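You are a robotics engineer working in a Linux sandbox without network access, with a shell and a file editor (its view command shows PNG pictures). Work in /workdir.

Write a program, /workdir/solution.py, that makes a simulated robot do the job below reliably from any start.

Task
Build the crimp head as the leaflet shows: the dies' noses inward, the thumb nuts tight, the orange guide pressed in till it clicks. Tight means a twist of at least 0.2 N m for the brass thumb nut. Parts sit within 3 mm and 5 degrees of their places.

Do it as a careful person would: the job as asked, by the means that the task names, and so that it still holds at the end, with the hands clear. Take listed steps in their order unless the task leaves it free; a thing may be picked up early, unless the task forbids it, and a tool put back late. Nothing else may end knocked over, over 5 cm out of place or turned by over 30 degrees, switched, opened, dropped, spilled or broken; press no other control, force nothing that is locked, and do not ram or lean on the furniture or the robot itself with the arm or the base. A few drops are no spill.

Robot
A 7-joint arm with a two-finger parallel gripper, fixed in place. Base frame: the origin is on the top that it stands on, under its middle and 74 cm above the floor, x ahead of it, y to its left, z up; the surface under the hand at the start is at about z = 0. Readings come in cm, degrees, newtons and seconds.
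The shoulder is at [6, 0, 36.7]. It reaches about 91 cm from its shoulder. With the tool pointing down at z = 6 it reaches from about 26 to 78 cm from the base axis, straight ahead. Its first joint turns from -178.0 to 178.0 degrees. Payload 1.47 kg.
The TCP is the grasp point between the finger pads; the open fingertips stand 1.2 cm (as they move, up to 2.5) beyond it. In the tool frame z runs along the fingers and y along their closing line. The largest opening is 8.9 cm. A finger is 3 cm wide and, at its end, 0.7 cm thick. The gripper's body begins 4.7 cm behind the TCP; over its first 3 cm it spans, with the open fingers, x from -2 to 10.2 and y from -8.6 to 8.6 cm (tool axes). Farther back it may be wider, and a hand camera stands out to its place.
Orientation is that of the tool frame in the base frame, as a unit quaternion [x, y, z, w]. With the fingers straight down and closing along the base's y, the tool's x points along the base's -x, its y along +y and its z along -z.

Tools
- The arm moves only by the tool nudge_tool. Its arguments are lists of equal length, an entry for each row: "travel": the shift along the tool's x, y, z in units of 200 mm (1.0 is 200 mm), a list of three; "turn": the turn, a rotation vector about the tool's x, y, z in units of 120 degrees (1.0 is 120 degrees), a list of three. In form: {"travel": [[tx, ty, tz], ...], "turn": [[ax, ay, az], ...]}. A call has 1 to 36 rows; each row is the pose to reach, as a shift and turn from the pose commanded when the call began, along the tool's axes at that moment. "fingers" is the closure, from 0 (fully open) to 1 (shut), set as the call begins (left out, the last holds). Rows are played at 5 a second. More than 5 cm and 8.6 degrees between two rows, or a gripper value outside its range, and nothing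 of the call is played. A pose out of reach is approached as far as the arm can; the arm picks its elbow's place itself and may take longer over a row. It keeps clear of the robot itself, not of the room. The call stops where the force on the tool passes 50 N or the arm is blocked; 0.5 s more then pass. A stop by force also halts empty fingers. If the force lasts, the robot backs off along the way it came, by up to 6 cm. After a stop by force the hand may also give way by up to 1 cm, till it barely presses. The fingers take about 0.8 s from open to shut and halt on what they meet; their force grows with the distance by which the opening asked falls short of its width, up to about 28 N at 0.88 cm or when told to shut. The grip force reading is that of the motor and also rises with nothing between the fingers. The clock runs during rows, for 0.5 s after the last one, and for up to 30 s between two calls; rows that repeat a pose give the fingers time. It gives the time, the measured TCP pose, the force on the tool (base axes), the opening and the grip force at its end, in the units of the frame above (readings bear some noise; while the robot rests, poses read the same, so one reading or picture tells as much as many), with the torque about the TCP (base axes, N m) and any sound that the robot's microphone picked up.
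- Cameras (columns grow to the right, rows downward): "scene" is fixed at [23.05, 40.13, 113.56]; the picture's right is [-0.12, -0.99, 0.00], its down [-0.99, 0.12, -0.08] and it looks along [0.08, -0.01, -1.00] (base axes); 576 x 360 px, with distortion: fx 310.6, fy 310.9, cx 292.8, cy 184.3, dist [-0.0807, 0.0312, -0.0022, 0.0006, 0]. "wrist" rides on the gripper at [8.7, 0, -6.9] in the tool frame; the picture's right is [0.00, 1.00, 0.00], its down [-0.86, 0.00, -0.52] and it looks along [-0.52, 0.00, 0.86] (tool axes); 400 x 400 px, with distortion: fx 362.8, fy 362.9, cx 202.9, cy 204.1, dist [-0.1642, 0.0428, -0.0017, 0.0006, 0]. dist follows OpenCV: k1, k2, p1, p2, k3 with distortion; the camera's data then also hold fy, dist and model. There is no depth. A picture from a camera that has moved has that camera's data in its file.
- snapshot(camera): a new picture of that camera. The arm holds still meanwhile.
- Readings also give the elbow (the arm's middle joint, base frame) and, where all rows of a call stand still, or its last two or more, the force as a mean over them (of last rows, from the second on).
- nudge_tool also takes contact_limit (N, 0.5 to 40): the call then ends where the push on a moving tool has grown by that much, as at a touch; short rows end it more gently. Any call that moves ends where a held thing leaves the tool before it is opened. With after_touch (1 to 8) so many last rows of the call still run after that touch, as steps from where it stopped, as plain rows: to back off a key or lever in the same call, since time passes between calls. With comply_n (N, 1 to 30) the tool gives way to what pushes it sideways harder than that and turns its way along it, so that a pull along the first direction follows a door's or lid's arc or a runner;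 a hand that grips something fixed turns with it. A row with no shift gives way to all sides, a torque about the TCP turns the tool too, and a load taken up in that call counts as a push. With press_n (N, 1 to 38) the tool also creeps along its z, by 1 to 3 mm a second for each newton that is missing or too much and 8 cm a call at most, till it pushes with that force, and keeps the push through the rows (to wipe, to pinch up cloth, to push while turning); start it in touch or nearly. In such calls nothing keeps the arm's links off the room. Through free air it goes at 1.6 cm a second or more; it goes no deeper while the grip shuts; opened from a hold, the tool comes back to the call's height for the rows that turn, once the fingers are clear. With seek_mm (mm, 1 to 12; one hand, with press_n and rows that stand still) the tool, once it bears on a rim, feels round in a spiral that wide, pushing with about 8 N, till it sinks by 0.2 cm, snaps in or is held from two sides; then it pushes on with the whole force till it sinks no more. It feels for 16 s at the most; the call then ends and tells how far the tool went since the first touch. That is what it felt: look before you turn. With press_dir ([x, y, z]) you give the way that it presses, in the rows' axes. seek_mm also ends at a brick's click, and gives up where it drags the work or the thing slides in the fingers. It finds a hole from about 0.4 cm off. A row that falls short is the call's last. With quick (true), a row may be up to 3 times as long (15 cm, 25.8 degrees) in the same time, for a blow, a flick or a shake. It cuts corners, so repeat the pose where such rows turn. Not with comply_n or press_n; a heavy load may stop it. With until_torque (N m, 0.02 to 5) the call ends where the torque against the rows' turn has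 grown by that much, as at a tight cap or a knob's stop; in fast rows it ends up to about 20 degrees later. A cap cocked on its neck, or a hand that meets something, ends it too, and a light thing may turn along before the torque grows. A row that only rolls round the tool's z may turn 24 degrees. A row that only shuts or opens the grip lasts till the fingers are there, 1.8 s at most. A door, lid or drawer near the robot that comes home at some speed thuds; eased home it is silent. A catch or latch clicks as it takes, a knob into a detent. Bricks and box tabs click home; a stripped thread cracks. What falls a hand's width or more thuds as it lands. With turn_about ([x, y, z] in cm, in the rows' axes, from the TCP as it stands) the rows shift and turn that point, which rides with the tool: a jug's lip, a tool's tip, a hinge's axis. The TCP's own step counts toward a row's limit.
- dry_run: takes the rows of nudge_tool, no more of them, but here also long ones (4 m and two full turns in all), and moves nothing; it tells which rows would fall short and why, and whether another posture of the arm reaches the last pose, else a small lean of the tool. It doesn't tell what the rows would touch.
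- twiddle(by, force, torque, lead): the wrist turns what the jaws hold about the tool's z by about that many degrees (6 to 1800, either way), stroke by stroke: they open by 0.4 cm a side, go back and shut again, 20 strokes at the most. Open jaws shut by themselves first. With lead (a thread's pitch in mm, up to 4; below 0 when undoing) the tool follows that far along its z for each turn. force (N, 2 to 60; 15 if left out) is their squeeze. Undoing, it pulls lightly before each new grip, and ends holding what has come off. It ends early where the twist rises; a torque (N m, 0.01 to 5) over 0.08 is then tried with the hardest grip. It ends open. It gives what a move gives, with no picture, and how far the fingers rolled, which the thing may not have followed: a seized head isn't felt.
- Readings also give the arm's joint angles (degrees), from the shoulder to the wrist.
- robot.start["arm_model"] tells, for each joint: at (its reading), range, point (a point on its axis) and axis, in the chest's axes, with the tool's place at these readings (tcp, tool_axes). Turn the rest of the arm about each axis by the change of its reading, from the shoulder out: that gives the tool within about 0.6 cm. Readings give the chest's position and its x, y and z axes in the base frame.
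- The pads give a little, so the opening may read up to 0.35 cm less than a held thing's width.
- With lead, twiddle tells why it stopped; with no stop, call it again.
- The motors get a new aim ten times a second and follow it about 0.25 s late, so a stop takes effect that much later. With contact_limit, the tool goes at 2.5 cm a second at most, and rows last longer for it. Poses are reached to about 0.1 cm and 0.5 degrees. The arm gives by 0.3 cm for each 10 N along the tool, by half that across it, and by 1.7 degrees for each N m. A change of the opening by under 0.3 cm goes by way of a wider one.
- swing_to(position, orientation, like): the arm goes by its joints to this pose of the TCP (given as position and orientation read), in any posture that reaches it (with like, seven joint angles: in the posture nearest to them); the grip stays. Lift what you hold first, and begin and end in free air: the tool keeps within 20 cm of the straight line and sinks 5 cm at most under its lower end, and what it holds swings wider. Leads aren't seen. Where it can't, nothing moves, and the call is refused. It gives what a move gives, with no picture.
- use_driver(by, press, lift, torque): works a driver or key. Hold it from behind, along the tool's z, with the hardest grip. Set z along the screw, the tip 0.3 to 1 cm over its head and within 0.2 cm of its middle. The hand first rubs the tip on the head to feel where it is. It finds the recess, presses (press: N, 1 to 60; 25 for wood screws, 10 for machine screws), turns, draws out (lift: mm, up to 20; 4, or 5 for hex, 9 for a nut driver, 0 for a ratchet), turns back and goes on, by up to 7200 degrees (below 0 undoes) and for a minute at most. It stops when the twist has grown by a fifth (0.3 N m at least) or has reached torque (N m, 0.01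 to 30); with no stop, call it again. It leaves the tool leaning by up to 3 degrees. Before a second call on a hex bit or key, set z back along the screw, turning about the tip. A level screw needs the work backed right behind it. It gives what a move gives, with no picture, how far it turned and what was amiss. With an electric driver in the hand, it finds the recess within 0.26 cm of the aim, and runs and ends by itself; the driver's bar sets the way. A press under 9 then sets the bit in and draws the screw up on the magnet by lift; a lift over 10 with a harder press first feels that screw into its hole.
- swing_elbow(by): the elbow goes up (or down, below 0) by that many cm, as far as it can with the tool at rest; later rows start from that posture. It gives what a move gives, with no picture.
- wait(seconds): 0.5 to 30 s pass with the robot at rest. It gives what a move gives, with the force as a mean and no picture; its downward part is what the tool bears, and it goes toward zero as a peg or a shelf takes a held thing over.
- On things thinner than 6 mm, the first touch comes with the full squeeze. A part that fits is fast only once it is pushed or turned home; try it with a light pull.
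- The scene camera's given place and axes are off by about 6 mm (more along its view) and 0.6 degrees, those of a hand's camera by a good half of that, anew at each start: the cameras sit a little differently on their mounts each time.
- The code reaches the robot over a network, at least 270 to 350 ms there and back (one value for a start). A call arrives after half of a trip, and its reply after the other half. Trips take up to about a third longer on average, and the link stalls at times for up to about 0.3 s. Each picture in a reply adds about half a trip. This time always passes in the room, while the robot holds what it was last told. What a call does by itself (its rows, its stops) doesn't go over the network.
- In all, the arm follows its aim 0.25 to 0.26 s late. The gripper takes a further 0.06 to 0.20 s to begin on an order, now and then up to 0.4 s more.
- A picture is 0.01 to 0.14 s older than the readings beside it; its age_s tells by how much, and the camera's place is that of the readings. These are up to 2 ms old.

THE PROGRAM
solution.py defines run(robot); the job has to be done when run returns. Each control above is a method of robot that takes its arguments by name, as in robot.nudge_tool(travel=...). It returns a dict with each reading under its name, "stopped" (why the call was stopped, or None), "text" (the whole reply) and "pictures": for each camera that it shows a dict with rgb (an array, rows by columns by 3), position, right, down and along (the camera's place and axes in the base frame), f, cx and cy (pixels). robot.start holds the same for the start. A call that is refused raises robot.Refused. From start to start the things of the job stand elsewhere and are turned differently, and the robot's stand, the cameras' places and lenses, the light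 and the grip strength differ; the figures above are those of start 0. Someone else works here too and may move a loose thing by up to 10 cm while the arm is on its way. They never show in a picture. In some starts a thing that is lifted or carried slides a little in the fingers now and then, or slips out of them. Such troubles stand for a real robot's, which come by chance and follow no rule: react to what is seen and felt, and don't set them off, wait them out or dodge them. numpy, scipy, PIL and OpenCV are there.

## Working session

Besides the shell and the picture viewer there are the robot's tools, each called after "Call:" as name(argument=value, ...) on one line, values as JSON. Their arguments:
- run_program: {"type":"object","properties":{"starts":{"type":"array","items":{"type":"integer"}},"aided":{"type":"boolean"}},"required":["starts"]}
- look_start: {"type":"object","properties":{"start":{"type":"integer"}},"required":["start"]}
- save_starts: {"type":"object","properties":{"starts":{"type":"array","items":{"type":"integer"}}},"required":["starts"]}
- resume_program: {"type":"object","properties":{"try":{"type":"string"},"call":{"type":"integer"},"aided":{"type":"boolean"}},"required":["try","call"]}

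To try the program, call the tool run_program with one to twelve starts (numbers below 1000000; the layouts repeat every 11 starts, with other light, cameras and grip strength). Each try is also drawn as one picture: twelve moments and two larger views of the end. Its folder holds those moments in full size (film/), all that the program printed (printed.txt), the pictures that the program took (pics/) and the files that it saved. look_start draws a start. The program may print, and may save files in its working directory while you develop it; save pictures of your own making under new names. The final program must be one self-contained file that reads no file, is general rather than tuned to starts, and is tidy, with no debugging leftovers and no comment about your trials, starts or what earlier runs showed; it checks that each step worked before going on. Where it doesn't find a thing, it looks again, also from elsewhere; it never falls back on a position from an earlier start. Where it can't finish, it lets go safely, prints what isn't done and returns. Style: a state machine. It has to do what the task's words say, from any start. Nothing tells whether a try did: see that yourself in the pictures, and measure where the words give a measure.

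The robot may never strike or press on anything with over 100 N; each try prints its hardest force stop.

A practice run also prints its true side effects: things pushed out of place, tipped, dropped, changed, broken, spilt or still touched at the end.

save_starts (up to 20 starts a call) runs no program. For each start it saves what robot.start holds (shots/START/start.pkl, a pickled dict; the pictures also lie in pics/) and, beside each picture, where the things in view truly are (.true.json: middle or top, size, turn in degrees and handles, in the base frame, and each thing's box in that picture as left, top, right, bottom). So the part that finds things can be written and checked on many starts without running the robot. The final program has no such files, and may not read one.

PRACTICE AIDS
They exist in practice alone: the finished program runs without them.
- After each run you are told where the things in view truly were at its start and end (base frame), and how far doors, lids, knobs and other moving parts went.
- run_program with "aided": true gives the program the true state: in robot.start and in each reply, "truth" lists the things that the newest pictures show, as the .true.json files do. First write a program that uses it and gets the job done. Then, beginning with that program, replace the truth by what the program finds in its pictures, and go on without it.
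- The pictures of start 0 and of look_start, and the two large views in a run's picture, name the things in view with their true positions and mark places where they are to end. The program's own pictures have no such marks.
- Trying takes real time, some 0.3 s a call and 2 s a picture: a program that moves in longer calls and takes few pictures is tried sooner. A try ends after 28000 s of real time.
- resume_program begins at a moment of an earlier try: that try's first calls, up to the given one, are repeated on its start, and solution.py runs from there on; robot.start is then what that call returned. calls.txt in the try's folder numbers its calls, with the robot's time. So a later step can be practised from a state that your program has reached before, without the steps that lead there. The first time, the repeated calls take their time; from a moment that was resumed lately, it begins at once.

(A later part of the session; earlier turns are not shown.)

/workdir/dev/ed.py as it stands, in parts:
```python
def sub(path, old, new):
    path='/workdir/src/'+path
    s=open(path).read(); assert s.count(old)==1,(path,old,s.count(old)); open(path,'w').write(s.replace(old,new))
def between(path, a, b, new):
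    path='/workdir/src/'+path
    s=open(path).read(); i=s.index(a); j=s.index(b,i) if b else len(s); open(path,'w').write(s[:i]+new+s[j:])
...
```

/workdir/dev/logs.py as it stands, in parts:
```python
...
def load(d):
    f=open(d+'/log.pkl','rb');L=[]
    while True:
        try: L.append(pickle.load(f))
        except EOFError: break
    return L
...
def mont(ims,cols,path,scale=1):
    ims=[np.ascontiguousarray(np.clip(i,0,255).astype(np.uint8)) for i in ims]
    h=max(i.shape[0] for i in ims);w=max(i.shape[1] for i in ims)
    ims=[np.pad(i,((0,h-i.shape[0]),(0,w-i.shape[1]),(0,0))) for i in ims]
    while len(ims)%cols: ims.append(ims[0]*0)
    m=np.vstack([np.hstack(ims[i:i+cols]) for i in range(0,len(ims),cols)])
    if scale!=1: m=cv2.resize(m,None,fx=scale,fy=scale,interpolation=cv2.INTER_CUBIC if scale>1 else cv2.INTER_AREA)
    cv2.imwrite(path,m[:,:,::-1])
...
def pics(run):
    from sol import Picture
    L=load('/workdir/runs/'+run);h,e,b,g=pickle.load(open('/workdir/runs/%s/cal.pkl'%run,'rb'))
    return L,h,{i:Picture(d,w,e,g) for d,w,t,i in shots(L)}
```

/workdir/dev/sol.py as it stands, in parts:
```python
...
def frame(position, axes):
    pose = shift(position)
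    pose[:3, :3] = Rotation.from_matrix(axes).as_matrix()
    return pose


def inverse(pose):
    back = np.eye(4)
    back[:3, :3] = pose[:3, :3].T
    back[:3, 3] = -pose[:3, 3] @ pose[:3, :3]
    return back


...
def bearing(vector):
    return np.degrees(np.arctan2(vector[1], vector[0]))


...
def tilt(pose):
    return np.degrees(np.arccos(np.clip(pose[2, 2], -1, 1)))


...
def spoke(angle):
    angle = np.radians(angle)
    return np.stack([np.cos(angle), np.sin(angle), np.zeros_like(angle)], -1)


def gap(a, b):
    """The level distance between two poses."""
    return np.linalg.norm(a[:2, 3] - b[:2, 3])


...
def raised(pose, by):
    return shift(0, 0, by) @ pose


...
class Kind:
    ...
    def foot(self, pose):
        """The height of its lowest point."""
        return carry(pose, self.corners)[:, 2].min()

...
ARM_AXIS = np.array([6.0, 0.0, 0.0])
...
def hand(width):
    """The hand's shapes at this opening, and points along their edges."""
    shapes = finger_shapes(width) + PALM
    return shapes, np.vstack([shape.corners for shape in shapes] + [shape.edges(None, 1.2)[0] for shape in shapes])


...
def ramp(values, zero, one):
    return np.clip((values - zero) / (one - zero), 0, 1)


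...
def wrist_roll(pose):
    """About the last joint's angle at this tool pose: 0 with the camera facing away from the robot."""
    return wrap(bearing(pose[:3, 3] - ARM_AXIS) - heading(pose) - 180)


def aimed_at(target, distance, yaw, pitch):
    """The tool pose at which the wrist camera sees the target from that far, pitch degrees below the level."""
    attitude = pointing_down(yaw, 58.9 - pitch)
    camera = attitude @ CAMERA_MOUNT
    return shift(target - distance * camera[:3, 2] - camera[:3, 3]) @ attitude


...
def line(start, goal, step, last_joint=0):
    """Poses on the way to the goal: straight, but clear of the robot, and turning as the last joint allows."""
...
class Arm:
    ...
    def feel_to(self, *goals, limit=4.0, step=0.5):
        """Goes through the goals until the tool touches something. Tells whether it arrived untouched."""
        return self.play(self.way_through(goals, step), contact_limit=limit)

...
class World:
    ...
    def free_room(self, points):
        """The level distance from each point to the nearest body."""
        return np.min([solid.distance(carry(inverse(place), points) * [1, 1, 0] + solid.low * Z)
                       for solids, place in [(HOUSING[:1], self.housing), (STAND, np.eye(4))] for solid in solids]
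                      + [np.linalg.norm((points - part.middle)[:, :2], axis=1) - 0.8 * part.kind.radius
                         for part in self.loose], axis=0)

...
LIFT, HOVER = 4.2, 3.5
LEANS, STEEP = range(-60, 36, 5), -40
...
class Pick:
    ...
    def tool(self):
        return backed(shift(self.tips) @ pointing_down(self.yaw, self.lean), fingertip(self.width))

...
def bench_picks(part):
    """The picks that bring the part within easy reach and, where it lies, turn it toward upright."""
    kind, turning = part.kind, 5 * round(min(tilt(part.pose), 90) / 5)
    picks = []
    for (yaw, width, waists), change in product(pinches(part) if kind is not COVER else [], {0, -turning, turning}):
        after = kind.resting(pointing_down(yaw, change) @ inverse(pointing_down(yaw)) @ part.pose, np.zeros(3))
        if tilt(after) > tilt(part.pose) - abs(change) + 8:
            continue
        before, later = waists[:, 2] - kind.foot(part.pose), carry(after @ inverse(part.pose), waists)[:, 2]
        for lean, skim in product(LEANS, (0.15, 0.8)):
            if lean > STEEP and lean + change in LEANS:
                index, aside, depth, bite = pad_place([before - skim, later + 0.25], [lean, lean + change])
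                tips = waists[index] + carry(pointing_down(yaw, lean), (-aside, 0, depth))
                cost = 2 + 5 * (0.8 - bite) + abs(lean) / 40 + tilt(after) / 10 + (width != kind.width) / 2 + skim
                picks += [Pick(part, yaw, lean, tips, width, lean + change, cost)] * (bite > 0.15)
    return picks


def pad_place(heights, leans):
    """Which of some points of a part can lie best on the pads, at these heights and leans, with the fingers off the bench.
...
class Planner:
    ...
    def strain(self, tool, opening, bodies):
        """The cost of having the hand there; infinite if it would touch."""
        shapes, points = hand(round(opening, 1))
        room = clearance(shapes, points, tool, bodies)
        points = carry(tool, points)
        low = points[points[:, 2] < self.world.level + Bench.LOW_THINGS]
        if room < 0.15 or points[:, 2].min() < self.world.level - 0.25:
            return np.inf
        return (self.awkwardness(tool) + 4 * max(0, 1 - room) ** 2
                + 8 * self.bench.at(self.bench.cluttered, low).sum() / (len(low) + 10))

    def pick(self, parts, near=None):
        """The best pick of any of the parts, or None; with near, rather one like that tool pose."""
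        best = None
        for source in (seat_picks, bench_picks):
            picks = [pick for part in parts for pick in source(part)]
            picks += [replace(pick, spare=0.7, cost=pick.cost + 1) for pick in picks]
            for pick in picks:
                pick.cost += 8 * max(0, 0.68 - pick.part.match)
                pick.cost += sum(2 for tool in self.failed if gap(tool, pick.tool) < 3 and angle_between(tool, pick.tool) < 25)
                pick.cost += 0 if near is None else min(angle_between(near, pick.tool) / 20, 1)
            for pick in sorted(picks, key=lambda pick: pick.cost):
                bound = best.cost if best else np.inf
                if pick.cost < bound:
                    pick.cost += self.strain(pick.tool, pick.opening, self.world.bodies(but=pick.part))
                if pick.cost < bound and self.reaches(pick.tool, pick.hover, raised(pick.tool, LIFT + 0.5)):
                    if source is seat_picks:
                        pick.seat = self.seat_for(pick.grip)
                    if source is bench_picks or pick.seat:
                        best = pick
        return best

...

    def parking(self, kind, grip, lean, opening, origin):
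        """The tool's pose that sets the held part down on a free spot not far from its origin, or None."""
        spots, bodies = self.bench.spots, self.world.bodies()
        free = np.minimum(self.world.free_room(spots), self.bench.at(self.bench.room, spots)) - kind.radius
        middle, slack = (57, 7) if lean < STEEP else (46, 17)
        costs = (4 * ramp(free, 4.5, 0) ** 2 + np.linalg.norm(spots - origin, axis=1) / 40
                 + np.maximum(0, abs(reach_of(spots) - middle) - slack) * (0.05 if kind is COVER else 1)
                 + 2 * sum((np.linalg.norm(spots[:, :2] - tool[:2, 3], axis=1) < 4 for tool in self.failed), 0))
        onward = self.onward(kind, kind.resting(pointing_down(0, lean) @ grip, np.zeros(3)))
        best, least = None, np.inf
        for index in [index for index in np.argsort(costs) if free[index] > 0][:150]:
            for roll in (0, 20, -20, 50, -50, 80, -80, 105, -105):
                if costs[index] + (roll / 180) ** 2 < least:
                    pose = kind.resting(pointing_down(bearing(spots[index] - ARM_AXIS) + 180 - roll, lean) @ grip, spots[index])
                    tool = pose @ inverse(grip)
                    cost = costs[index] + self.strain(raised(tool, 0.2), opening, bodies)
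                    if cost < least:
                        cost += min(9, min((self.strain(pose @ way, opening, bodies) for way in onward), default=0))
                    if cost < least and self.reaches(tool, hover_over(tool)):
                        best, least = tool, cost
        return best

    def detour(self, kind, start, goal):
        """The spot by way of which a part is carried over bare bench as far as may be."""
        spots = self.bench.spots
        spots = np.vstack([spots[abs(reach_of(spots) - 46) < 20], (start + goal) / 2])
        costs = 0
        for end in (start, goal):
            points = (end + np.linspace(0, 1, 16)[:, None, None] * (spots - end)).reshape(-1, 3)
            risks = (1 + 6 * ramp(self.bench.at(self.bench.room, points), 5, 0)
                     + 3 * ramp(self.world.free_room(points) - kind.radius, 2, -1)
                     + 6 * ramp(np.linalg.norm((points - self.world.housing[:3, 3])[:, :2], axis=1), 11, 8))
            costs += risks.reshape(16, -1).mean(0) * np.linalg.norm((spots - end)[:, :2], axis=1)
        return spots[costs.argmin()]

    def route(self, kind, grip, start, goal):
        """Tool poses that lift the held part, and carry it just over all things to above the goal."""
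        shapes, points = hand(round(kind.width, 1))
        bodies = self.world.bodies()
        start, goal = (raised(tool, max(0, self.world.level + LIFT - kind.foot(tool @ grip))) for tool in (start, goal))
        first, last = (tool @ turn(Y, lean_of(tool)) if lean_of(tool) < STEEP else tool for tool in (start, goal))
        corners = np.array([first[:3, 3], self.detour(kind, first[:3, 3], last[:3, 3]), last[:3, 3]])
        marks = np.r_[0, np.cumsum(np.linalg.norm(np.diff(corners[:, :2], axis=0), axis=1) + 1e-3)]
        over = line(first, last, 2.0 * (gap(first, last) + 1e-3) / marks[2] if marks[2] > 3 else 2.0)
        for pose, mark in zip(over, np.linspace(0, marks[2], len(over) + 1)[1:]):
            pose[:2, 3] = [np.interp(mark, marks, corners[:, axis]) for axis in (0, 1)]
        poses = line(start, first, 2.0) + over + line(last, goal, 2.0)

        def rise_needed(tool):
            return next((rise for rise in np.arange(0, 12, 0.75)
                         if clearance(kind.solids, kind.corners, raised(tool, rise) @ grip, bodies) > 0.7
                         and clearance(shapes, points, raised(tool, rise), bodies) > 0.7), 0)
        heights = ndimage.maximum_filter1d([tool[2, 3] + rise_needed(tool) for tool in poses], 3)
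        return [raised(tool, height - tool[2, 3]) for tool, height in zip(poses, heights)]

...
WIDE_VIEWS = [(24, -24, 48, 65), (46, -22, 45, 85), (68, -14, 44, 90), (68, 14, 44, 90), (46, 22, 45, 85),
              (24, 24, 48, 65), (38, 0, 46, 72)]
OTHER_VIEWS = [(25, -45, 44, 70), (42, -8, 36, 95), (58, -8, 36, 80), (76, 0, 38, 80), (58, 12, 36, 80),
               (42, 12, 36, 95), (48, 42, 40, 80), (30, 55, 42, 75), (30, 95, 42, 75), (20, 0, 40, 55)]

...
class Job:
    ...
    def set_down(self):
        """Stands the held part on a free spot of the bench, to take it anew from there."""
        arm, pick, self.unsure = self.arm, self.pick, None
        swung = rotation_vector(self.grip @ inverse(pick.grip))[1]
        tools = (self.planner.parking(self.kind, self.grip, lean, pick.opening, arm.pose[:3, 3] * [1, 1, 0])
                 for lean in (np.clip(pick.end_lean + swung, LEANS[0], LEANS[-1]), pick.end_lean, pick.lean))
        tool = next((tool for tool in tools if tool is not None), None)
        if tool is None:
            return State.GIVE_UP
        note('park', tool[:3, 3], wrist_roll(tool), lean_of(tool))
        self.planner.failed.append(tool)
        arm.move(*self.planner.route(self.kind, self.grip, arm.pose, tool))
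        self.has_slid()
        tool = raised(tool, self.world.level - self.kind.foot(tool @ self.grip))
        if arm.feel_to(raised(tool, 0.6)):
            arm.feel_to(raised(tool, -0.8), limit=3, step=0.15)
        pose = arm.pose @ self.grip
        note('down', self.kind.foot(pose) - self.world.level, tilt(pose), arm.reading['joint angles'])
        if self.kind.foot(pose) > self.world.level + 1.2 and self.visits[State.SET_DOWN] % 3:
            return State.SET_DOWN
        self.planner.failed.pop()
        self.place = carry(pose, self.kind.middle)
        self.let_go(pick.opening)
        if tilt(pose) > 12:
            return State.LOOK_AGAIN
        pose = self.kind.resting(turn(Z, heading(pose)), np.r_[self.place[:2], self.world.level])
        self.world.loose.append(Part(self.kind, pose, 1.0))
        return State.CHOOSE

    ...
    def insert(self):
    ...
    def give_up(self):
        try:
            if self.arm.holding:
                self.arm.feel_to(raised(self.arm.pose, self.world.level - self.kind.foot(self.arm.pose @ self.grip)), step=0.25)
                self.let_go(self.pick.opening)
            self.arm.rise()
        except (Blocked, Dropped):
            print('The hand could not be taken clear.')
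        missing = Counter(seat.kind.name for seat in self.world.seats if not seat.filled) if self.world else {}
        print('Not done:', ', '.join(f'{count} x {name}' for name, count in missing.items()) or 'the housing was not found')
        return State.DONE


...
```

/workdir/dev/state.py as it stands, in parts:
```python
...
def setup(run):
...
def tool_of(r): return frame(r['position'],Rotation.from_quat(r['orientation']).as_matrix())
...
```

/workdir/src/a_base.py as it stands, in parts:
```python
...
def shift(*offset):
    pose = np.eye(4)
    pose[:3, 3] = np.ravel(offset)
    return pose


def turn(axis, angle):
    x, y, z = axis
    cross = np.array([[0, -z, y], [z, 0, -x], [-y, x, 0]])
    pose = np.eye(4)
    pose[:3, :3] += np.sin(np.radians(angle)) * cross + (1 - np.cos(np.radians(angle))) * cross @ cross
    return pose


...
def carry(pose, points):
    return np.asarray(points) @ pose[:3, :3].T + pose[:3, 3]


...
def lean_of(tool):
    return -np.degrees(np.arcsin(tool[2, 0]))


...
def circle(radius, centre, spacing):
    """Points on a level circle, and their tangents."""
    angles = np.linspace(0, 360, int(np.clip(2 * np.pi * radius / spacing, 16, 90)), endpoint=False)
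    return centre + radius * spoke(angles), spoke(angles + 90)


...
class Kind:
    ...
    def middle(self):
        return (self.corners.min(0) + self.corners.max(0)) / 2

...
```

```bash
cd /workdir; cat src/d_arm.py src/e_bench.py; cat dev/trace.py dev/spill.py dev/build.sh dev/sum.sh dev/t11.py dev/state.py dev/ed.py dev/t_plan.py
```

```text
# ---------------------------------------------------------------------------------- the arm

class Kinematics:
    """The arm's model, to choose postures with the elbow up and away from the walls."""

    def __init__(self, start):
        model, chest = start['arm_model'], np.array(start['chest position'])
        self.axes = np.array(model['axis']) / np.linalg.norm(model['axis'], axis=1)[:, None]
        self.points = np.array(model['point']) + chest
        self.rest = np.array(model['at'])
        self.tool = frame(np.array(model['tcp']) + chest, np.array(model['tool_axes']).T)

    def forward(self, joints):
        pose, points, axes = np.eye(4), [], []
        for axis, point, angle in zip(self.axes, self.points, joints - self.rest):
            axes.append(pose[:3, :3] @ axis)
            points.append(carry(pose, point))
            step = turn(axis, angle)
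            step[:3, 3] = point - step[:3, :3] @ point
            pose = pose @ step
        return pose @ self.tool, np.array(points), np.array(axes)

    def posture(self, goal):
        """Joint angles for this tool pose in an easy posture, or None."""
        azimuth = bearing(goal[:3, 3] - ARM_AXIS)
        for roll in (0, 45, -45):
            joints = np.array([azimuth, 15, 0, 130, roll, 35, wrist_roll(goal)])
            for step in range(45):
                pose, points, axes = self.forward(joints)
                error = np.r_[goal[:3, 3] - pose[:3, 3], 20 * np.radians(rotation_vector(goal @ inverse(pose)))]
                if np.linalg.norm(error) < 0.02:
                    break
                slopes = np.vstack([np.cross(axes, pose[:3, 3] - points).T, 20 * axes.T])
                stiffness = np.array([0.05, 0.05, 2.0, 1e4 if joints[3] >= 179 and step > 8 else 0.05, 0.1, 0.05, 0.05])
                pull = np.radians(joints) * [0, 0, 1.0 if step < 10 else 0, 0, 0, 0, 0]
                change = np.degrees(np.linalg.solve(slopes.T @ slopes + np.diag(stiffness), slopes.T @ error - pull))
                joints += change * min(1, 20 / max(abs(change).max(), 1e-9))
                joints[3] = np.clip(joints[3], 36, 179)
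            else:
                if joints[3] < 90:
                    return None
                continue
            if joints[1] > -30 and joints[5] > -85 and (abs(joints[[2, 4, 6]]) < (30, 100, 163)).all():
                return joints
        return None


def wrist_roll(pose):
    """About the last joint's angle at this tool pose: 0 with the camera facing away from the robot."""
    return wrap(bearing(pose[:3, 3] - ARM_AXIS) - heading(pose) - 180)


def aimed_at(target, distance, yaw, pitch):
    """The tool pose at which the wrist camera sees the target from that far, pitch degrees below the level."""
    attitude = pointing_down(yaw, 58.9 - pitch)
    camera = attitude @ CAMERA_MOUNT
    return shift(target - distance * camera[:3, 2] - camera[:3, 3]) @ attitude


def reach_of(point):
    return np.linalg.norm((point - ARM_AXIS)[..., :2], axis=-1)


def wrist_reach(tool):
    return reach_of(backed(tool, 23)[:3, 3])


def line(start, goal, step, last_joint=0):
    """Poses on the way to the goal: straight, but clear of the robot, and turning as the last joint allows."""
    swing = wrap(bearing(goal[:3, 3] - ARM_AXIS) - bearing(start[:3, 3] - ARM_AXIS))
    spin = swing + last_joint + wrap(wrist_roll(start) - last_joint) - wrist_roll(goal)
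    if abs(wrap(spin)) < 12:
        spin = wrap(spin)
    rest = rotation_vector(inverse(turn(Z, spin) @ start) @ goal)
    way = goal[:3, 3] - start[:3, 3]
    count = int(np.ceil(max(np.linalg.norm(way) / step, (abs(spin) + np.linalg.norm(rest)) / 7.5, 1)))
    attitude, nearest = frame(np.zeros(3), start[:3, :3]), min(reach_of(start[:3, 3]), reach_of(goal[:3, 3]))
    poses = []
    for share in np.arange(1, count + 1) / count:
        point = start[:3, 3] + share * way
        point += max(0, nearest - reach_of(point)) * spoke(bearing(point - ARM_AXIS))
        poses.append(shift(point) @ turn(Z, share * spin) @ attitude @ twist(np.r_[0, 0, 0, share * rest]))
    return poses


class Blocked(Exception):
    """The tool did not get where it was sent."""


class Dropped(Exception):
    """The held part has left the fingers."""


class Arm:
    """Moves the tool in the base frame and keeps the newest readings."""
    OVERHEAD = 28

    def __init__(self, robot):
        self.robot = robot
        self.kinematics = Kinematics(robot.start)
        self.reading = robot.start
        self.bias = np.zeros(3)
        self.mount_error = np.eye(4)
        self.grey = (0, 0)
        self.holding = False
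        self.sounds = ''

    @property
    def pose(self):
        return frame(np.array(self.reading['position']) - self.bias,
                     Rotation.from_quat(self.reading['orientation']).as_matrix())

    @property
    def width(self):
        return self.reading['width']

    def has_heard(self, sound):
        """Whether that sound has come since the fingers last shut."""
        return sound in self.sounds

    def look(self):
        data = self.robot.snapshot(camera='wrist')['pictures']['wrist']
        return Picture(data, self.width, self.mount_error, self.grey)

    def call(self, control, **arguments):
        """Tells whether the call ran to its end."""
        try:
            self.reading = control(**arguments)
        except self.robot.Refused as refusal:
            raise Blocked(refusal)
        self.sounds += str(self.reading.get('heard', ''))
        if self.holding and (self.width < 0.6 or 'left the tool' in (self.reading['stopped'] or '')):
            self.holding = False
            raise Dropped
        return not self.reading['stopped']

    def play(self, poses, **options):
        """Plays these poses as rows. Tells whether nothing stopped the tool."""
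        for first in range(0, len(poses), 36):
            steps = [inverse(self.pose) @ pose for pose in poses[first:first + 36]]
            if not self.call(self.robot.nudge_tool, travel=[(step[:3, 3] / 20).tolist() for step in steps],
                             turn=[(rotation_vector(step) / 120).tolist() for step in steps], **options):
                return False
        return True

    def way_through(self, goals, step):
        poses = line(self.pose, goals[0], step, self.reading['joint angles'][6])
        return poses + [pose for start, goal in zip(goals, goals[1:]) for pose in line(start, goal, step)]

    def is_at(self, goal, distance, angle):
        return np.linalg.norm(self.pose[:3, 3] - goal[:3, 3]) < distance and angle_between(self.pose, goal) < angle

    def move(self, *goals, step=3.5):
        """Goes through the goals in free air."""
        if not self.play(self.way_through(goals, step)):
            raise Blocked(self.reading['stopped'])
        if not self.is_at(goals[-1], 0.7, 3):
            if not self.play(self.way_through(goals[-1:], step)) or not self.is_at(goals[-1], 1.5, 6):
                raise Blocked('the tool fell short')

    def settle(self, goal, tolerance):
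        """Corrects what the readings show is missing to the goal."""
        for _ in range(4):
            if not self.is_at(goal, tolerance, 8 * tolerance):
                self.move(goal, goal)

    def feel_to(self, *goals, limit=4.0, step=0.5):
        """Goes through the goals until the tool touches something. Tells whether it arrived untouched."""
        return self.play(self.way_through(goals, step), contact_limit=limit)

    def press(self, force, rows=12, **options):
        """Pushes straight down with this force."""
        self.play([self.pose] * rows, press_n=force, press_dir=(-self.pose[2, :3]).tolist(), **options)

    def swing(self, goal):
        """Goes by the joints to the goal, in the easy posture."""
        joints = self.kinematics.posture(goal)
        if joints is None or not self.call(self.robot.swing_to, position=(goal[:3, 3] + self.bias).tolist(),
                                           orientation=Rotation.from_matrix(goal[:3, :3]).as_quat().tolist(),
                                           like=joints.tolist()):
            raise Blocked('no way by the joints')

    def overhead(self, pose, height=OVERHEAD):
        """The pose raised to that height, and brought toward the middle of the arm's reach as far as that needs."""
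        high = raised(pose, max(0, height - pose[2, 3]))
        inward = np.sign(45 - wrist_reach(pose)) * spoke(bearing(pose[:3, 3] - ARM_AXIS))
        options = (shift(distance * inward) @ high for distance in range(0, 25, 3))
        return next((option for option in options if self.kinematics.posture(option) is not None), high)

    def rise(self, height=OVERHEAD):
        if self.pose[2, 3] < height - 1:
            self.move(self.overhead(self.pose, height))

    def travel(self, goal, careful=False, height=OVERHEAD):
        """Goes up, over and down to the goal; if careful, it feels its way down."""
        self.rise(height)
        self.swing(self.overhead(goal, height))
        if careful and not self.feel_to(goal, limit=6, step=1):
            raise Blocked('something is in the way')
        if not self.is_at(goal, 0.7, 3):
            self.move(goal)

    def open_to(self, width):
        self.holding = False
        if abs(self.width - width) > 0.25:
            self.play([self.pose], fingers=float(np.clip(1 - width / OPEN, 0, 1)))

    def close_on(self, width):
        """Shuts the fingers. Tells whether they hold a thing of that width."""
        self.play([self.pose], fingers=1.0)
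        self.sounds = ''
        self.holding = abs(self.width - width) < 0.3
        return self.holding


# ---------------------------------------------------------------------------------- the bench

class Bench:
    """A map of where the bench is bare, and of where something tall may stand on it or beside it."""
    REACH, STEP, LOW_THINGS = 105, 0.5, 1.8

    def __init__(self, pictures, housing, bodies):
        self.level = housing[2, 3]
        self.ground = level_grid(ARM_AXIS, self.REACH, self.STEP, self.level)
        green, showy = np.zeros(self.ground.shape[:2]), np.full(self.ground.shape[:2], np.nan)
        for picture in pictures:
            colours, unseen = picture.colours, np.where(picture.fingers, np.nan, 0)
            covered = np.any([picture.cover_of(solids, pose, grow=4) for solids, pose in bodies], axis=0)
            usual = np.average(picture.light, weights=colours['bench'] + 1e-6)
            striking = np.maximum(ramp(picture.light / usual, 0.75, 1.0), colours['blue'])
            green = np.fmax(green, picture.sample(np.maximum(colours['bench'], covered) + unseen, self.ground, np.nan))
            showy = np.fmin(showy, picture.sample(cv2.dilate(striking, disc(6)) + unseen, self.ground, np.nan))
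        patches, _ = ndimage.label(cv2.morphologyEx(np.uint8(green > 0.5), cv2.MORPH_OPEN, disc(2)))
        bare = patches == self.at(patches, housing[:3, 3])
        patches, _ = ndimage.label(~bare)
        areas = np.bincount(patches.ravel())[patches] * self.STEP ** 2
        bare |= areas < 4
        beyond = ~bare & (areas > 350)
        self.room = ndimage.distance_transform_edt(bare) * self.STEP
        self.spots = self.ground[::4, ::4][self.room[::4, ::4] > 2]
        self.cluttered = np.float32(~bare)
        self.hazard = cv2.GaussianBlur(np.float32(beyond * (0.08 + np.nan_to_num(showy, nan=0.5))), (0, 0), 3)

    def at(self, layer, points):
        cells = np.rint((points[..., :2] - self.ground[0, 0, :2]) / self.STEP).astype(int).clip(0, len(layer) - 1)
        return layer[cells[..., 1], cells[..., 0]]

    def danger(self, tool):
        """How likely the hand is to meet something tall there, from 0 to 1."""
        points = carry(tool, hand(3.0)[1])
        hazards = np.r_[self.at(self.hazard, points[points[:, 2] < Arm.OVERHEAD]), 0]
        return (hazards.max() + 2 * hazards.mean()) / 3




# ---- development harness
import pickle, time, traceback
np.set_printoptions(precision=2, suppress=True, linewidth=200)
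_T = {'n': 0, 't': 0, 'f': None, 'job': None}


def note(*a):
    def fmt(x):
        if isinstance(x, Pick):
            return '<%s m%.2f at %s tilt%.0f roll%.0f lean%d>%d w%.1f c%.1f %s>' % (x.part.kind.name, x.part.match, x.part.middle, tilt(x.part.pose), wrist_roll(x.tool), x.lean, x.end_lean, x.width, x.cost, 'seat%d' % _T['job'].world.seats.index(x.seat) if x.seat else 'bench')
        return '%.2f' % x if isinstance(x, (float, np.floating)) else str(x)
    print('%4d %6.1f' % (_T['n'], _T['t']), *map(fmt, a), file=_T['f'], flush=True)


class Recorder:
    def __init__(s, robot):
        s._r = robot; s.start = robot.start; s.Refused = robot.Refused; s._f = open('log.pkl', 'wb'); pickle.dump(('start', {}, robot.start), s._f)
        _T['f'] = open('notes.txt', 'w')

    def __getattr__(s, name):
        def call(**k):
            _T['n'] += 1
            try:
                r = getattr(s._r, name)(**k)
            except s._r.Refused as e:
                note('   REFUSED', name, e); pickle.dump((name, k, {'refused': str(e)}), s._f); raise
            pickle.dump((name, k, r), s._f); s._f.flush(); _T['t'] = r.get('time', _T['t'])
            odd = [l.split(';')[0] for l in r['text'].split('\n') if not l.startswith(('time', 'position', 'orientation', 'wrist_force', 'torque:', 'width', 'finger_force', 'joint', 'elbow', 'chest', 'taken', 'stops so far', 'every row', 'mean force', 'fingers rolled', 'strokes'))]
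            if odd:
                note('   ', name, r.get('position'), r.get('width'), r.get('wrist_force'), ' | '.join(odd).replace('the force on the tool changed by as much as was asked', 'touch'))
            j = r.get('joint angles')
            if j and (abs(j[2]) > 45 or abs(j[4]) > 100 or abs(j[6]) > 176): note('    posture', name, j)
            return r
        return call


_update = World.update


def _logged_update(self, pictures, centre, reach, any_rest=True):
    t = time.process_time(); old = list(self.loose)
    _update(self, pictures, centre, reach, any_rest)
    note('  seen (%.1fs)' % (time.process_time() - t), *['%s%s t%.0f m%.2f;' % (p.kind.name, np.round(p.middle[:2], 1), tilt(p.pose), p.match) for p in self.loose if p not in old], 'gone', [p.kind.name for p in old if p not in self.loose])


World.update = _logged_update


def run(robot):
    job = _T['job'] = Job(Recorder(robot))
    try:
        job.run()
    except Exception:
        note(traceback.format_exc()); print(traceback.format_exc()[-600:])
    if job.world:
        pickle.dump((job.housing, job.arm.mount_error, job.arm.bias, job.arm.grey), open('cal.pkl', 'wb'))
    print('calls', _T['n'], 'time', _T['t'])


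# ---- development harness: lets parts go on the way, to practise picking them up
import random
SPILL = dict(p=0.4, near=13, far=99)
_bring = Job.bring


def _spilling(self):
    if not hasattr(self, 'rng'):
        self.rng = random.Random(int(abs(self.housing[0, 3]) * 1e4)); self.spilt = set()
    seat = self.pick.seat
    key = (self.kind.name, sum(s.filled for s in self.world.seats))
    if key not in self.spilt and self.kind is not COVER:
        self.spilt.add(key)
        if self.rng.random() < SPILL['p']:
            home = self.planner.home(seat, self.grip)
            route = self.planner.route(self.kind, self.grip, self.arm.pose, raised(home, seat.rim + 0.8))
            ok = [i for i, t in enumerate(route[:-2]) if SPILL['near'] < gap(t, self.housing) < SPILL['far']]
            if ok:
                i = self.rng.choice(ok)
                note('SPILL', self.kind.name, i, len(route), route[i][:3, 3], gap(route[i], self.housing))
                self.arm.move(*route[:i + 1])
                self.arm.holding = False
                self.arm.play([self.arm.pose @ turn(Z, 0)] + route[i + 1:i + 3], fingers=1 - (self.kind.width + 1.5) / OPEN)
                raise Dropped
    return _bring(self)


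Job.bring = _spilling
#!/bin/bash
# usage: build.sh [extra files appended]
cd /workdir; cat src/[a-z]_*.py > dev/sol.py; cat dev/sol.py "$@" > solution.py
#!/bin/bash
# usage: sum.sh RUN [starts]: odd events only
cd /workdir/runs; r=$1; shift
for d in $(if [ $# -gt 0 ]; then for s in "$@"; do echo ${r}_start$s; done; else ls -d ${r}_*; fi); do echo "== $d $(tail -n +1 $d/printed.txt | tr '\n' ' ' | cut -c1-200)"
cut -c1-${W:-150} $d/notes.txt | grep -E "SPILL|TROUBLE|followed None|missed|tilt[1-9]|STATE (SEARCH|GIVE|BACK|FEEL)|REFUSED|Error|leant|out of reach|posture${X:+|$X}" | grep -v -E '^ +[0-9]+ +[0-9.]+ +posture twiddle' | uniq -f2 | head -${N:-14}; done
import sys;sys.path.insert(0,'dev')
from t_plan import *
for k in KINDS:
    for rest in k.rests+([ON_HEAD] if k is BUSH else []):
        pose=k.resting(rest,np.array([45,0,0.]));o=[]
        while tilt(pose)>10 and len(o)<4:
            p=min(bench_picks(Part(k,pose)),key=lambda p:p.cost)
            o.append('t%.0f w%.1f lean%d>%d c%.1f grip%s'%(tilt(pose),p.width,p.lean,p.end_lean,p.cost,carry(p.grip,k.middle)-[0,0,fingertip(p.width)]))
            pose=k.resting(pointing_down(p.yaw,p.end_lean)@p.grip,np.array([45,0,0.]))
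        if o: print(k.name,*o,'-> t%.0f'%tilt(pose),sep=' | ')
from logs import *
from sol import *
np.set_printoptions(precision=1,suppress=True,linewidth=200)
NAMES={'bush':BUSH,'die':DIE,'cover':COVER,'nut':NUT,'guide':GUIDE}
def kind_of(t): return next((v for k,v in NAMES.items() if k in t['name']),None) if 'size' in t and t['size'][0]<13 and 'drawer' not in t['name'] else None
def setup(run):
    L,h,P=pics(run);W=World(h)
    ks=[k for k in P if k>12][:7];seen={}
    for k in ks:
        for t in L[k][2]['truth']:
            if kind_of(t): seen[tuple(np.round(t['centre']))]=t
    W.loose=[Part(kind_of(t),kind_of(t).resting(turn(Z,t['yaw']),np.r_[t['centre'][:2],h[2,3]]),.8) for t in seen.values()]
    B=Bench([P[k] for k in ks],h,W.head()+[q.body for q in W.loose])
    return L,P,W,Planner(Kinematics(L[0][2]),W,B)
def tool_of(r): return frame(r['position'],Rotation.from_quat(r['orientation']).as_matrix())
def leaflet_gap(L):
    t=next((t for n,k,r in L for t in r.get('truth',[]) if t['name']=='leaflet'),None)
    if t is None: return None
    F=shift(*t['centre'][:2],0)@turn(Z,t['yaw'])@turn(Z,90)@turn(X,90)
    tent=Prism([(-9.65,0),(9.65,0),(0,26.5)],-21,21);out=[];cur=tool_of(L[0][2]);w=8.9
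    for i,(n,k,r) in enumerate(L):
        if 'position' not in r: continue
        ps=[tool_of(r)]
        if n=='nudge_tool' and not r['stopped']: ps+=[cur@twist(np.r_[np.array(a)*20,np.array(b)*120]) for a,b in zip(k['travel'],k['turn'])][::2]
        out.append((round(min(tent.distance(carry(inverse(F)@p,hand(round(r['width']))[1])).min() for p in ps),1),i));cur=ps[0]
    return sorted(out)[:3]
def sub(path, old, new):
    path='/workdir/src/'+path
    s=open(path).read(); assert s.count(old)==1,(path,old,s.count(old)); open(path,'w').write(s.replace(old,new))
def between(path, a, b, new):
    path='/workdir/src/'+path
    s=open(path).read(); i=s.index(a); j=s.index(b,i) if b else len(s); open(path,'w').write(s[:i]+new+s[j:])
A,B,C,D,E,F,G='a_base.py','b_picture.py','c_parts.py','d_arm.py','e_bench.py','f_plan.py','g_job.py'
import sys,time;sys.path.insert(0,'dev')
from logs import *
from sol import *
np.set_printoptions(precision=1,suppress=True)
D=pickle.load(open('dev/survey.pkl','rb'));PP=pickle.load(open('dev/parts.pkl','rb'))
def setup(s):
    d=D[s]
    P=[Picture(x,w,d['e']) for x,w in d['shots']]
    g=white_balance(P[1:5],d['h'])
    for p in P:p.grey=g
    W=World(d['h']);W.loose=[Part(KINDS[k],p,.8) for k,p in PP[s]['parts']]
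    B=Bench(P,d['h'],W.head()+[q.body for q in W.loose])
    return W,Planner(Kinematics(d['start']),W,B)
if __name__=='__main__':
  for s in [int(a) for a in sys.argv[1:]] or D:
    W,L=setup(s);print('START',s)
    for n in range(20):
        if not W.open_seats: break
        k=W.open_seats[0].kind;t0=time.time()
        p=L.pick([q for q in W.loose if q.kind is k]);t1=time.time()
        if p is None: print('  NO PICK',k.name);break
        W.loose.remove(p.part)
        goal=L.home(p.seat,p.grip) if p.seat else L.parking(k,p.grip,p.end_lean,p.opening,p.part.middle)
        if goal is None: print('  NO GOAL',k.name);break
        t2=time.time()
        R=L.route(k,p.grip,p.tool,raised(goal,p.seat.rim+.3) if p.seat else goal)
        feet=[k.foot(t@p.grip) for t in R]
        if p.cost>.8 or not p.seat or max(map(L.bench.danger,R))>.15 or k is COVER:
          print('  %-9s r%3.0f roll%5.0f lean%4d w%.1f cost%5.2f hz%.2f room%.1f ->'%(k.name,reach_of(p.tips),wrist_roll(p.tool),p.lean,p.width,p.cost,L.bench.danger(p.tool),clearance(*hand(p.opening),p.tool,W.bodies())),'seat' if p.seat else 'park','r%3.0f roll%5.0f hz%.2f maxhz%.2f feet %.1f %.1f %.1f n%d t %.1f %.1f %.1f'%(reach_of(goal[:3,3]),wrist_roll(goal),L.bench.danger(goal),max(map(L.bench.danger,R)),feet[0],max(feet),feet[-1],len(R),t1-t0,t2-t1,time.time()-t2))
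        if p.seat:p.seat.filled=True
        else: W.loose.append(Part(k,goal@p.grip,.8))
```

```bash
cd /workdir/runs; ls | tail -20; grep -E "^ *(16[5-9]|17[0-3]) " 015_start111/notes.txt | cut -c1-200; echo; grep -E "^ *(27[0-9]|26[5-9]) " 015_start112/notes.txt | cut -c1-200; cat ../dev/logs.py ../dev/show.py; cd ../dev; python - <<'E'
from state import *
for run,c in (('015_start111',171),('015_start112',277)):
    L=load(run) if 'load' in dir() else pics(run)[0]
    print(run,[ (t['centre'],t['yaw'],t['size']) for n,k,r in L for t in r.get('truth',[]) if t['name']=='leaflet'][:1])
    for i in range(c-2,c+2):
        n,k,r=L[i]
        if 'position' in r: print(i,n,r['position'],round(wrist_roll(tool_of(r))),round(lean_of(tool_of(r))),len(k.get('travel',[])))
        else: print(i,n)
E
```

```text
010_start22
011_start22
012_start11
012_start22
013_start22
014_start100
014_start101
014_start102
014_start103
014_start104
014_start105
014_start106
014_start107
014_start108
014_start109
014_start11
015_start110
015_start111
015_start112
015_start113
 166  319.4 followed [ 73.69 -14.66   1.67]
 166  319.4 STATE GRASP
 170  325.8 grip 0.67 [0.06 0.01 0.07] 1.19
 170  325.8 STATE BRING
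 172  331.8 slid 0.63 0.61 [-0.07 -0.    0.03] 1.76
 172  331.8 STATE INSERT

 267  473.9   seen (50.9s) cover[20.   5.5] t0 m0.86; thumb nut[78.6 24.7] t0 m0.84; die[65.1 -4. ] t0 m0.82; thumb nut[32.8 25.1] t0 m0.81; guide[35.3  0.8] t0 m0.80; thumb nut[43.7 -6.8] t0 m0.77; d
 267  473.9 STATE CHOOSE
 267  473.9 STATE APPROACH
 267  473.9 pick <die m0.82 at [65.07 -4.04  1.73] tilt0 roll-65 lean0>0 w1.2 c0.1 seat5>
 271  510.2 followed [65.1  -4.03  1.73]
 271  510.2 STATE GRASP
 276  517.9 grip 0.74 [-0.06 -0.    0.05] 1.17
 276  517.9 STATE BRING
 278  525.3 slid 0.64 0.67 [-0.09  0.    0.04] 2.19
 278  525.3 STATE INSERT
import pickle,sys,numpy as np,cv2
sys.path.insert(0,'/workdir/dev')
def load(d):
    f=open(d+'/log.pkl','rb');L=[]
    while True:
        try: L.append(pickle.load(f))
        except EOFError: break
    return L
def shots(L):
    "list of (data,width,truth,index)"
    out=[];w=L[0][2]['width']
    for i,(n,k,r) in enumerate(L):
        if 'width' in r: w=r['width']
        if n=='snapshot' and 'wrist' in r.get('pictures',{}): out.append((r['pictures']['wrist'],w,r.get('truth'),i))
    return out
def mont(ims,cols,path,scale=1):
    ims=[np.ascontiguousarray(np.clip(i,0,255).astype(np.uint8)) for i in ims]
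    h=max(i.shape[0] for i in ims);w=max(i.shape[1] for i in ims)
    ims=[np.pad(i,((0,h-i.shape[0]),(0,w-i.shape[1]),(0,0))) for i in ims]
    while len(ims)%cols: ims.append(ims[0]*0)
    m=np.vstack([np.hstack(ims[i:i+cols]) for i in range(0,len(ims),cols)])
    if scale!=1: m=cv2.resize(m,None,fx=scale,fy=scale,interpolation=cv2.INTER_CUBIC if scale>1 else cv2.INTER_AREA)
    cv2.imwrite(path,m[:,:,::-1])
def overlay(p,kind,pose,known=(),half=None,size=320):
    from sol import visible_edges,carry
    c=p.project(carry(pose,kind.middle));half=half or int(1.25*kind.radius*p.scale_at(pose[:3,3]))+6
    z=size/(2*half);M=np.c_[z*np.eye(2),size/2-z*c]
    im=cv2.warpAffine(np.uint8(255*(p.rgb/255)**.7),M,(size,size),flags=cv2.INTER_CUBIC)
    pts,_=visible_edges(p,kind,pose,known)
    for q in (p.project(carry(pose,pts))-c)*z+size/2: cv2.circle(im,tuple(np.int32(q*16)),16,(255,0,255),-1,cv2.LINE_AA,4)
    return im
def label(im,*t):
    im=np.ascontiguousarray(np.uint8(np.clip(im,0,255)))
    for i,s in enumerate(t): cv2.putText(im,str(s),(3,14+16*i),0,.5,(255,255,0),1,cv2.LINE_AA)
    return im
def pics(run):
    from sol import Picture
    L=load('/workdir/runs/'+run);h,e,b,g=pickle.load(open('/workdir/runs/%s/cal.pkl'%run,'rb'))
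    return L,h,{i:Picture(d,w,e,g) for d,w,t,i in shots(L)}
import sys
from logs import *
run=sys.argv[1];L=load('/workdir/runs/'+run);ims=[]
for c in map(int,sys.argv[2:]):
    while 'wrist' not in L[c][2].get('pictures',{}): c+=1
    ims.append(label(255*(np.float32(L[c][2]['pictures']['wrist']['rgb'])/255)**.8,c))
mont(ims,4,'/workdir/view/a.png',.75)Traceback (most recent call last):
  File "<stdin>", line 3, in <module>
  File "/workdir/dev/logs.py", line 4, in load
    f=open(d+'/log.pkl','rb');L=[]
FileNotFoundError: [Errno 2] No such file or directory: '015_start111/log.pkl'
```

```bash
cd /workdir/dev; python - <<'E'
from state import *
for run,c in (('015_start111',171),('015_start112',277),('014_start107',136)):
    L=pics(run)[0]
    print(run,[ (t['centre'],t['yaw'],t['size']) for n,k,r in L for t in r.get('truth',[]) if t['name']=='leaflet'][:1])
    for i in range(c-2,c+2):
        n,k,r=L[i]
        if 'position' in r: print(i,n,r['position'],round(wrist_roll(tool_of(r))),round(lean_of(tool_of(r))),len(k.get('travel',[])))
        else: print(i,n)
import matplotlib
E
python - <<'E'
import sys;sys.path.insert(0,'/workdir/dev')
from state import *
ims=[]
for run in ('015_start111','015_start112','014_start107','014_start103'):
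    L,P,W,pl=setup(run);B=pl.bench
    im=np.dstack([B.hazard*255,(B.room>0)*120,B.cluttered*60]).astype(np.uint8).copy()
    t=next(t for n,k,r in L for t in r.get('truth',[]) if t['name']=='leaflet')
    F=shift(*t['centre'][:2],0)@turn(Z,t['yaw'])
    c=carry(F,[[-21,-9.65,0],[21,-9.65,0],[21,9.65,0],[-21,9.65,0]])
    px=((c[:,:2]-B.ground[0,0,:2])/B.STEP).astype(np.int32);cv2.polylines(im,[px],True,(255,255,255))
    for q in W.loose: cv2.circle(im,tuple(((q.middle[:2]-B.ground[0,0,:2])/B.STEP).astype(int)),3,(0,255,255),-1)
    ims.append(im[40:400,160:])
mont(ims,4,'/workdir/view/a.png')
E
```

```text
015_start111 [([34.6, -24.6, 13.3], -177.0, [42.0, 19.3, 26.5])]
169 nudge_tool [72.87, -15.13, 4.69] 131 0 1
170 snapshot
171 nudge_tool [38.22, -2.98, 11.1] 114 0 23
172 snapshot
015_start112 [([40.2, -26.0, 13.3], -164.0, [42.0, 19.3, 26.5])]
275 nudge_tool [65.68, -3.18, 4.73] -66 0 1
276 snapshot
277 nudge_tool [42.88, 2.01, 10.9] 123 0 29
278 snapshot
014_start107 [([54.8, -3.5, 13.3], -142.0, [42.0, 19.3, 26.5])]
134 nudge_tool [51.12, 10.46, 28.26] -120 0 6
135 swing_to [55.22, 10.79, 28.09] 11 20 0
136 nudge_tool [55.1, 10.59, 6.82] 11 20 22
137 snapshotTraceback (most recent call last):
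  File "<stdin>", line 9, in <module>
ModuleNotFoundError: No module named 'matplotlib'
```

View /workdir/view/a.png

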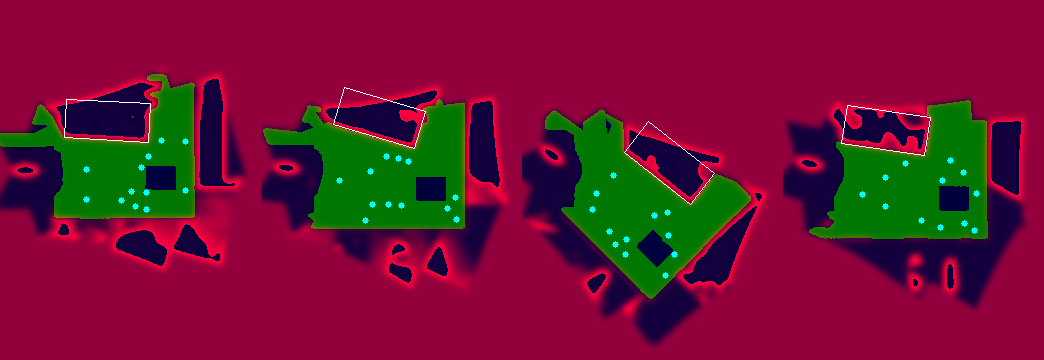

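```bash
cd /workdir/dev; python - <<'E'
from ed import *
sub(E,"105, 0.5, 1.8","105, 0.5, 1.3")
sub(E,"""(0, 0), 3)

    def at(""","""(0, 0), 3)
        self.elbow_room = ndimage.distance_transform_edt(self.hazard < 0.7) * self.STEP

    def at(""")
sub(F,"+ 8 * self.bench.at(self.bench.cluttered, low)","+ 25 * self.bench.at(self.bench.cluttered, low)")
sub(F,"sum(2 for tool in self.failed if gap","sum(4 for tool in self.failed if gap")
sub(F,"""        for lean, skim in product(LEANS, (0.15, 0.8)):
            if lean > STEEP and lean + change in LEANS:
                index, aside, depth, bite = pad_place([before - skim, later + 0.25], [lean, lean + change])
""","""        for lean, skim, fall in product(LEANS, (0.15, 0.8), (0.25, 0.7, 1.1) if tilt(after) > 15 else [0.25]):
            if lean > STEEP and lean + change in LEANS:
                index, aside, depth, bite = pad_place([before - skim, later + fall], [lean, lean + change])
""")
sub(F,"""cost = 2 + 5 * (0.8 - bite) + abs(lean) / 40 + tilt(after) / 10 + (width != kind.width) / 2 + skim""",
"""cost = 1.5 + 5 * (0.8 - bite) + abs(lean) / 40 + tilt(after) / 10 + (width != kind.width) / 2 + skim + 2 * fall""")
sub(F,'''    def parking(self, kind, grip, lean, opening, origin):
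        """The tool's pose that sets the held part down on a free spot not far from its origin, or None."""
        spots, bodies = self.bench.spots, self.world.bodies()
''','''    def landed(self, pick, grip, tool):
        """The tool at the height where the held part, or else a finger, meets the bench."""
        fingers = carry(tool, hand(pick.width)[1])
        return raised(tool, self.world.level - min(pick.part.kind.foot(tool @ grip), fingers[:, 2].min()))

    def parking(self, pick, grip, lean, origin):
        """The tool's pose that sets the held part down on a free spot not far from its origin, or None."""
        kind, opening, spots, bodies = pick.part.kind, pick.opening, self.bench.spots, self.world.bodies()
''')
sub(F,"""                    tool = pose @ inverse(grip)
                    cost = costs[index] + self.strain(raised(tool, 0.2), opening, bodies)
""","""                    tool = self.landed(pick, grip, pose @ inverse(grip))
                    cost = costs[index] + self.strain(tool, opening, bodies)
""")
sub(F,"""                     + 3 * ramp(self.world.free_room(points) - kind.radius, 2, -1)
""","""                     + 3 * ramp(self.world.free_room(points) - kind.radius, 2, -1)
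                     + 6 * ramp(self.bench.at(self.bench.elbow_room, points), 13, 5)
""")
between(F,"    def route(self","        def rise_needed",'''    def crossing(self, kind, first, last):
        """Tool poses from the first to the last by way of the detour, turning where the hand has room for it."""
        corners = np.array([first[:3, 3], self.detour(kind, first[:3, 3], last[:3, 3]), last[:3, 3]])[:, :2]
        marks = np.r_[0, np.cumsum(np.linalg.norm(np.diff(corners, axis=0), axis=1) + 1e-3)]
        straight = line(first, last, 2.0 * (gap(first, last) + 1e-3) / marks[2] if marks[2] > 3 else 2.0)

        def pose_at(share, timing):
            pose = straight[round(share ** timing * (len(straight) - 1))]
            point = np.array([*(np.interp(share * marks[2], marks, axis) for axis in corners.T), pose[2, 3]])
            swing = turn(Z, bearing(point - ARM_AXIS) - bearing(pose[:3, 3] - ARM_AXIS))
            return frame(point, (swing @ pose)[:3, :3])
        ways = [[pose_at(share, timing) for share in np.linspace(0, 1, len(straight) + 1)[1:]] for timing in (1, 3, 1 / 3)]
        return min(ways, key=lambda way: round(sum(map(self.bench.danger, way))))

    def route(self, kind, grip, start, goal):
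        """Tool poses that lift the held part, and carry it just over all things to above the goal."""
        shapes, points = hand(round(kind.width, 1))
        bodies = self.world.bodies()
        start, goal = (raised(tool, max(0, self.world.level + LIFT - kind.foot(tool @ grip))) for tool in (start, goal))
        first, last = (tool @ turn(Y, lean_of(tool)) if lean_of(tool) < STEEP else tool for tool in (start, goal))
        poses = line(start, first, 2.0) + self.crossing(kind, first, last) + line(last, goal, 2.0)

''')
sub(G,"self.planner.parking(self.kind, self.grip, lean, pick.opening, arm.pose[:3, 3] * [1, 1, 0])","self.planner.parking(pick, self.grip, lean, arm.pose[:3, 3] * [1, 1, 0])")
sub(G,"tool = raised(tool, self.world.level - self.kind.foot(tool @ self.grip))","tool = self.planner.landed(pick, self.grip, tool)")
sub(G,"if self.kind.foot(pose) > self.world.level + 1.2 and","if arm.pose[2, 3] > tool[2, 3] + 1.0 and")
sub(G,"self.arm.feel_to(raised(self.arm.pose, self.world.level - self.kind.foot(self.arm.pose @ self.grip)), step=0.25)","self.arm.feel_to(self.planner.landed(self.pick, self.grip, self.arm.pose), step=0.25)")
sub(G,"""OTHER_VIEWS = [(25, -45, 44, 70), (42, -8, 36, 95), (58, -8, 36, 80), (76, 0, 38, 80), (58, 12, 36, 80),
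               (42, 12, 36, 95), (48, 42, 40, 80), (30, 55, 42, 75), (30, 95, 42, 75), (20, 0, 40, 55)]""",
"""OTHER_VIEWS = [(25, -45, 46, 70), (42, -8, 42, 95), (58, -8, 42, 80), (76, 0, 42, 80), (58, 12, 42, 80),
               (42, 12, 42, 95), (48, 42, 42, 80), (30, 55, 44, 75), (30, 95, 44, 75), (20, 0, 48, 55)]""")
E
cd ..; sed -i 's/L.parking(k,p.grip,p.end_lean,p.opening,p.part.middle)/L.parking(p,p.grip,p.end_lean,p.part.middle)/' dev/t_plan.py; dev/build.sh dev/trace.py; python dev/t11.py; python - <<'E'
import sys;sys.path.insert(0,'/workdir/dev')
from sol import *
for V in (WIDE_VIEWS,OTHER_VIEWS): print([round(carry(aimed_at(ARM_AXIS+r*spoke(0),d,180,p),hand(8.9)[1])[:,2].min()) for r,a,d,p in V])
E
```

```text
bush | t90 w2.0 lean30>-60 c5.0 grip[ 0.  -0.  -0.1] | -> t0
bush | t180 w2.0 lean30>-60 c12.8 grip[ 0.2 -0.  -0.3] | t90 w2.0 lean30>-60 c5.0 grip[ 0.   0.  -0.1] | -> t0
die | t90 w3.6 lean30>-60 c5.9 grip[ 0.3 -0.   0.2] | -> t0
die | t90 w3.6 lean30>-60 c5.9 grip[0.3 0.  0.2] | -> t0
die | t180 w1.2 lean30>-60 c11.9 grip[-0.6 -0.  -0.6] | t90 w1.2 lean30>-60 c2.9 grip[ 0.2 -0.  -0.2] | -> t0
die | t90 w1.2 lean30>-60 c2.9 grip[-0.6  0.  -0.3] | -> t0
die | t63 w1.2 lean5>-60 c2.4 grip[ 0.2  0.  -0.2] | -> t2
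thumb nut | t90 w2.5 lean30>-60 c4.8 grip[-0.5 -0.  -0.2] | -> t0
thumb nut | t180 w2.5 lean35>-55 c15.8 grip[ 1.1 -0.  -0.4] | t90 w2.5 lean30>-60 c4.8 grip[-0.5  0.  -0.2] | -> t0
thumb nut | t41 w2.5 lean0>-40 c2.2 grip[-0.7 -0.  -0.6] | -> t1
guide | t90 w2.2 lean30>-60 c3.7 grip[-0.  -0.  -0.2] | -> t0
guide | t180 w2.2 lean30>-60 c14.7 grip[ 0.6  0.  -0.7] | t90 w2.2 lean30>-60 c3.7 grip[-0.  -0.  -0.2] | -> t0
guide | t67 w2.2 lean5>-60 c2.5 grip[-0.4 -0.  -0.6] | -> t2
[34, 33, 32, 32, 33, 34, 34]
[33, 29, 30, 30, 30, 29, 30, 32, 32, 32]
```

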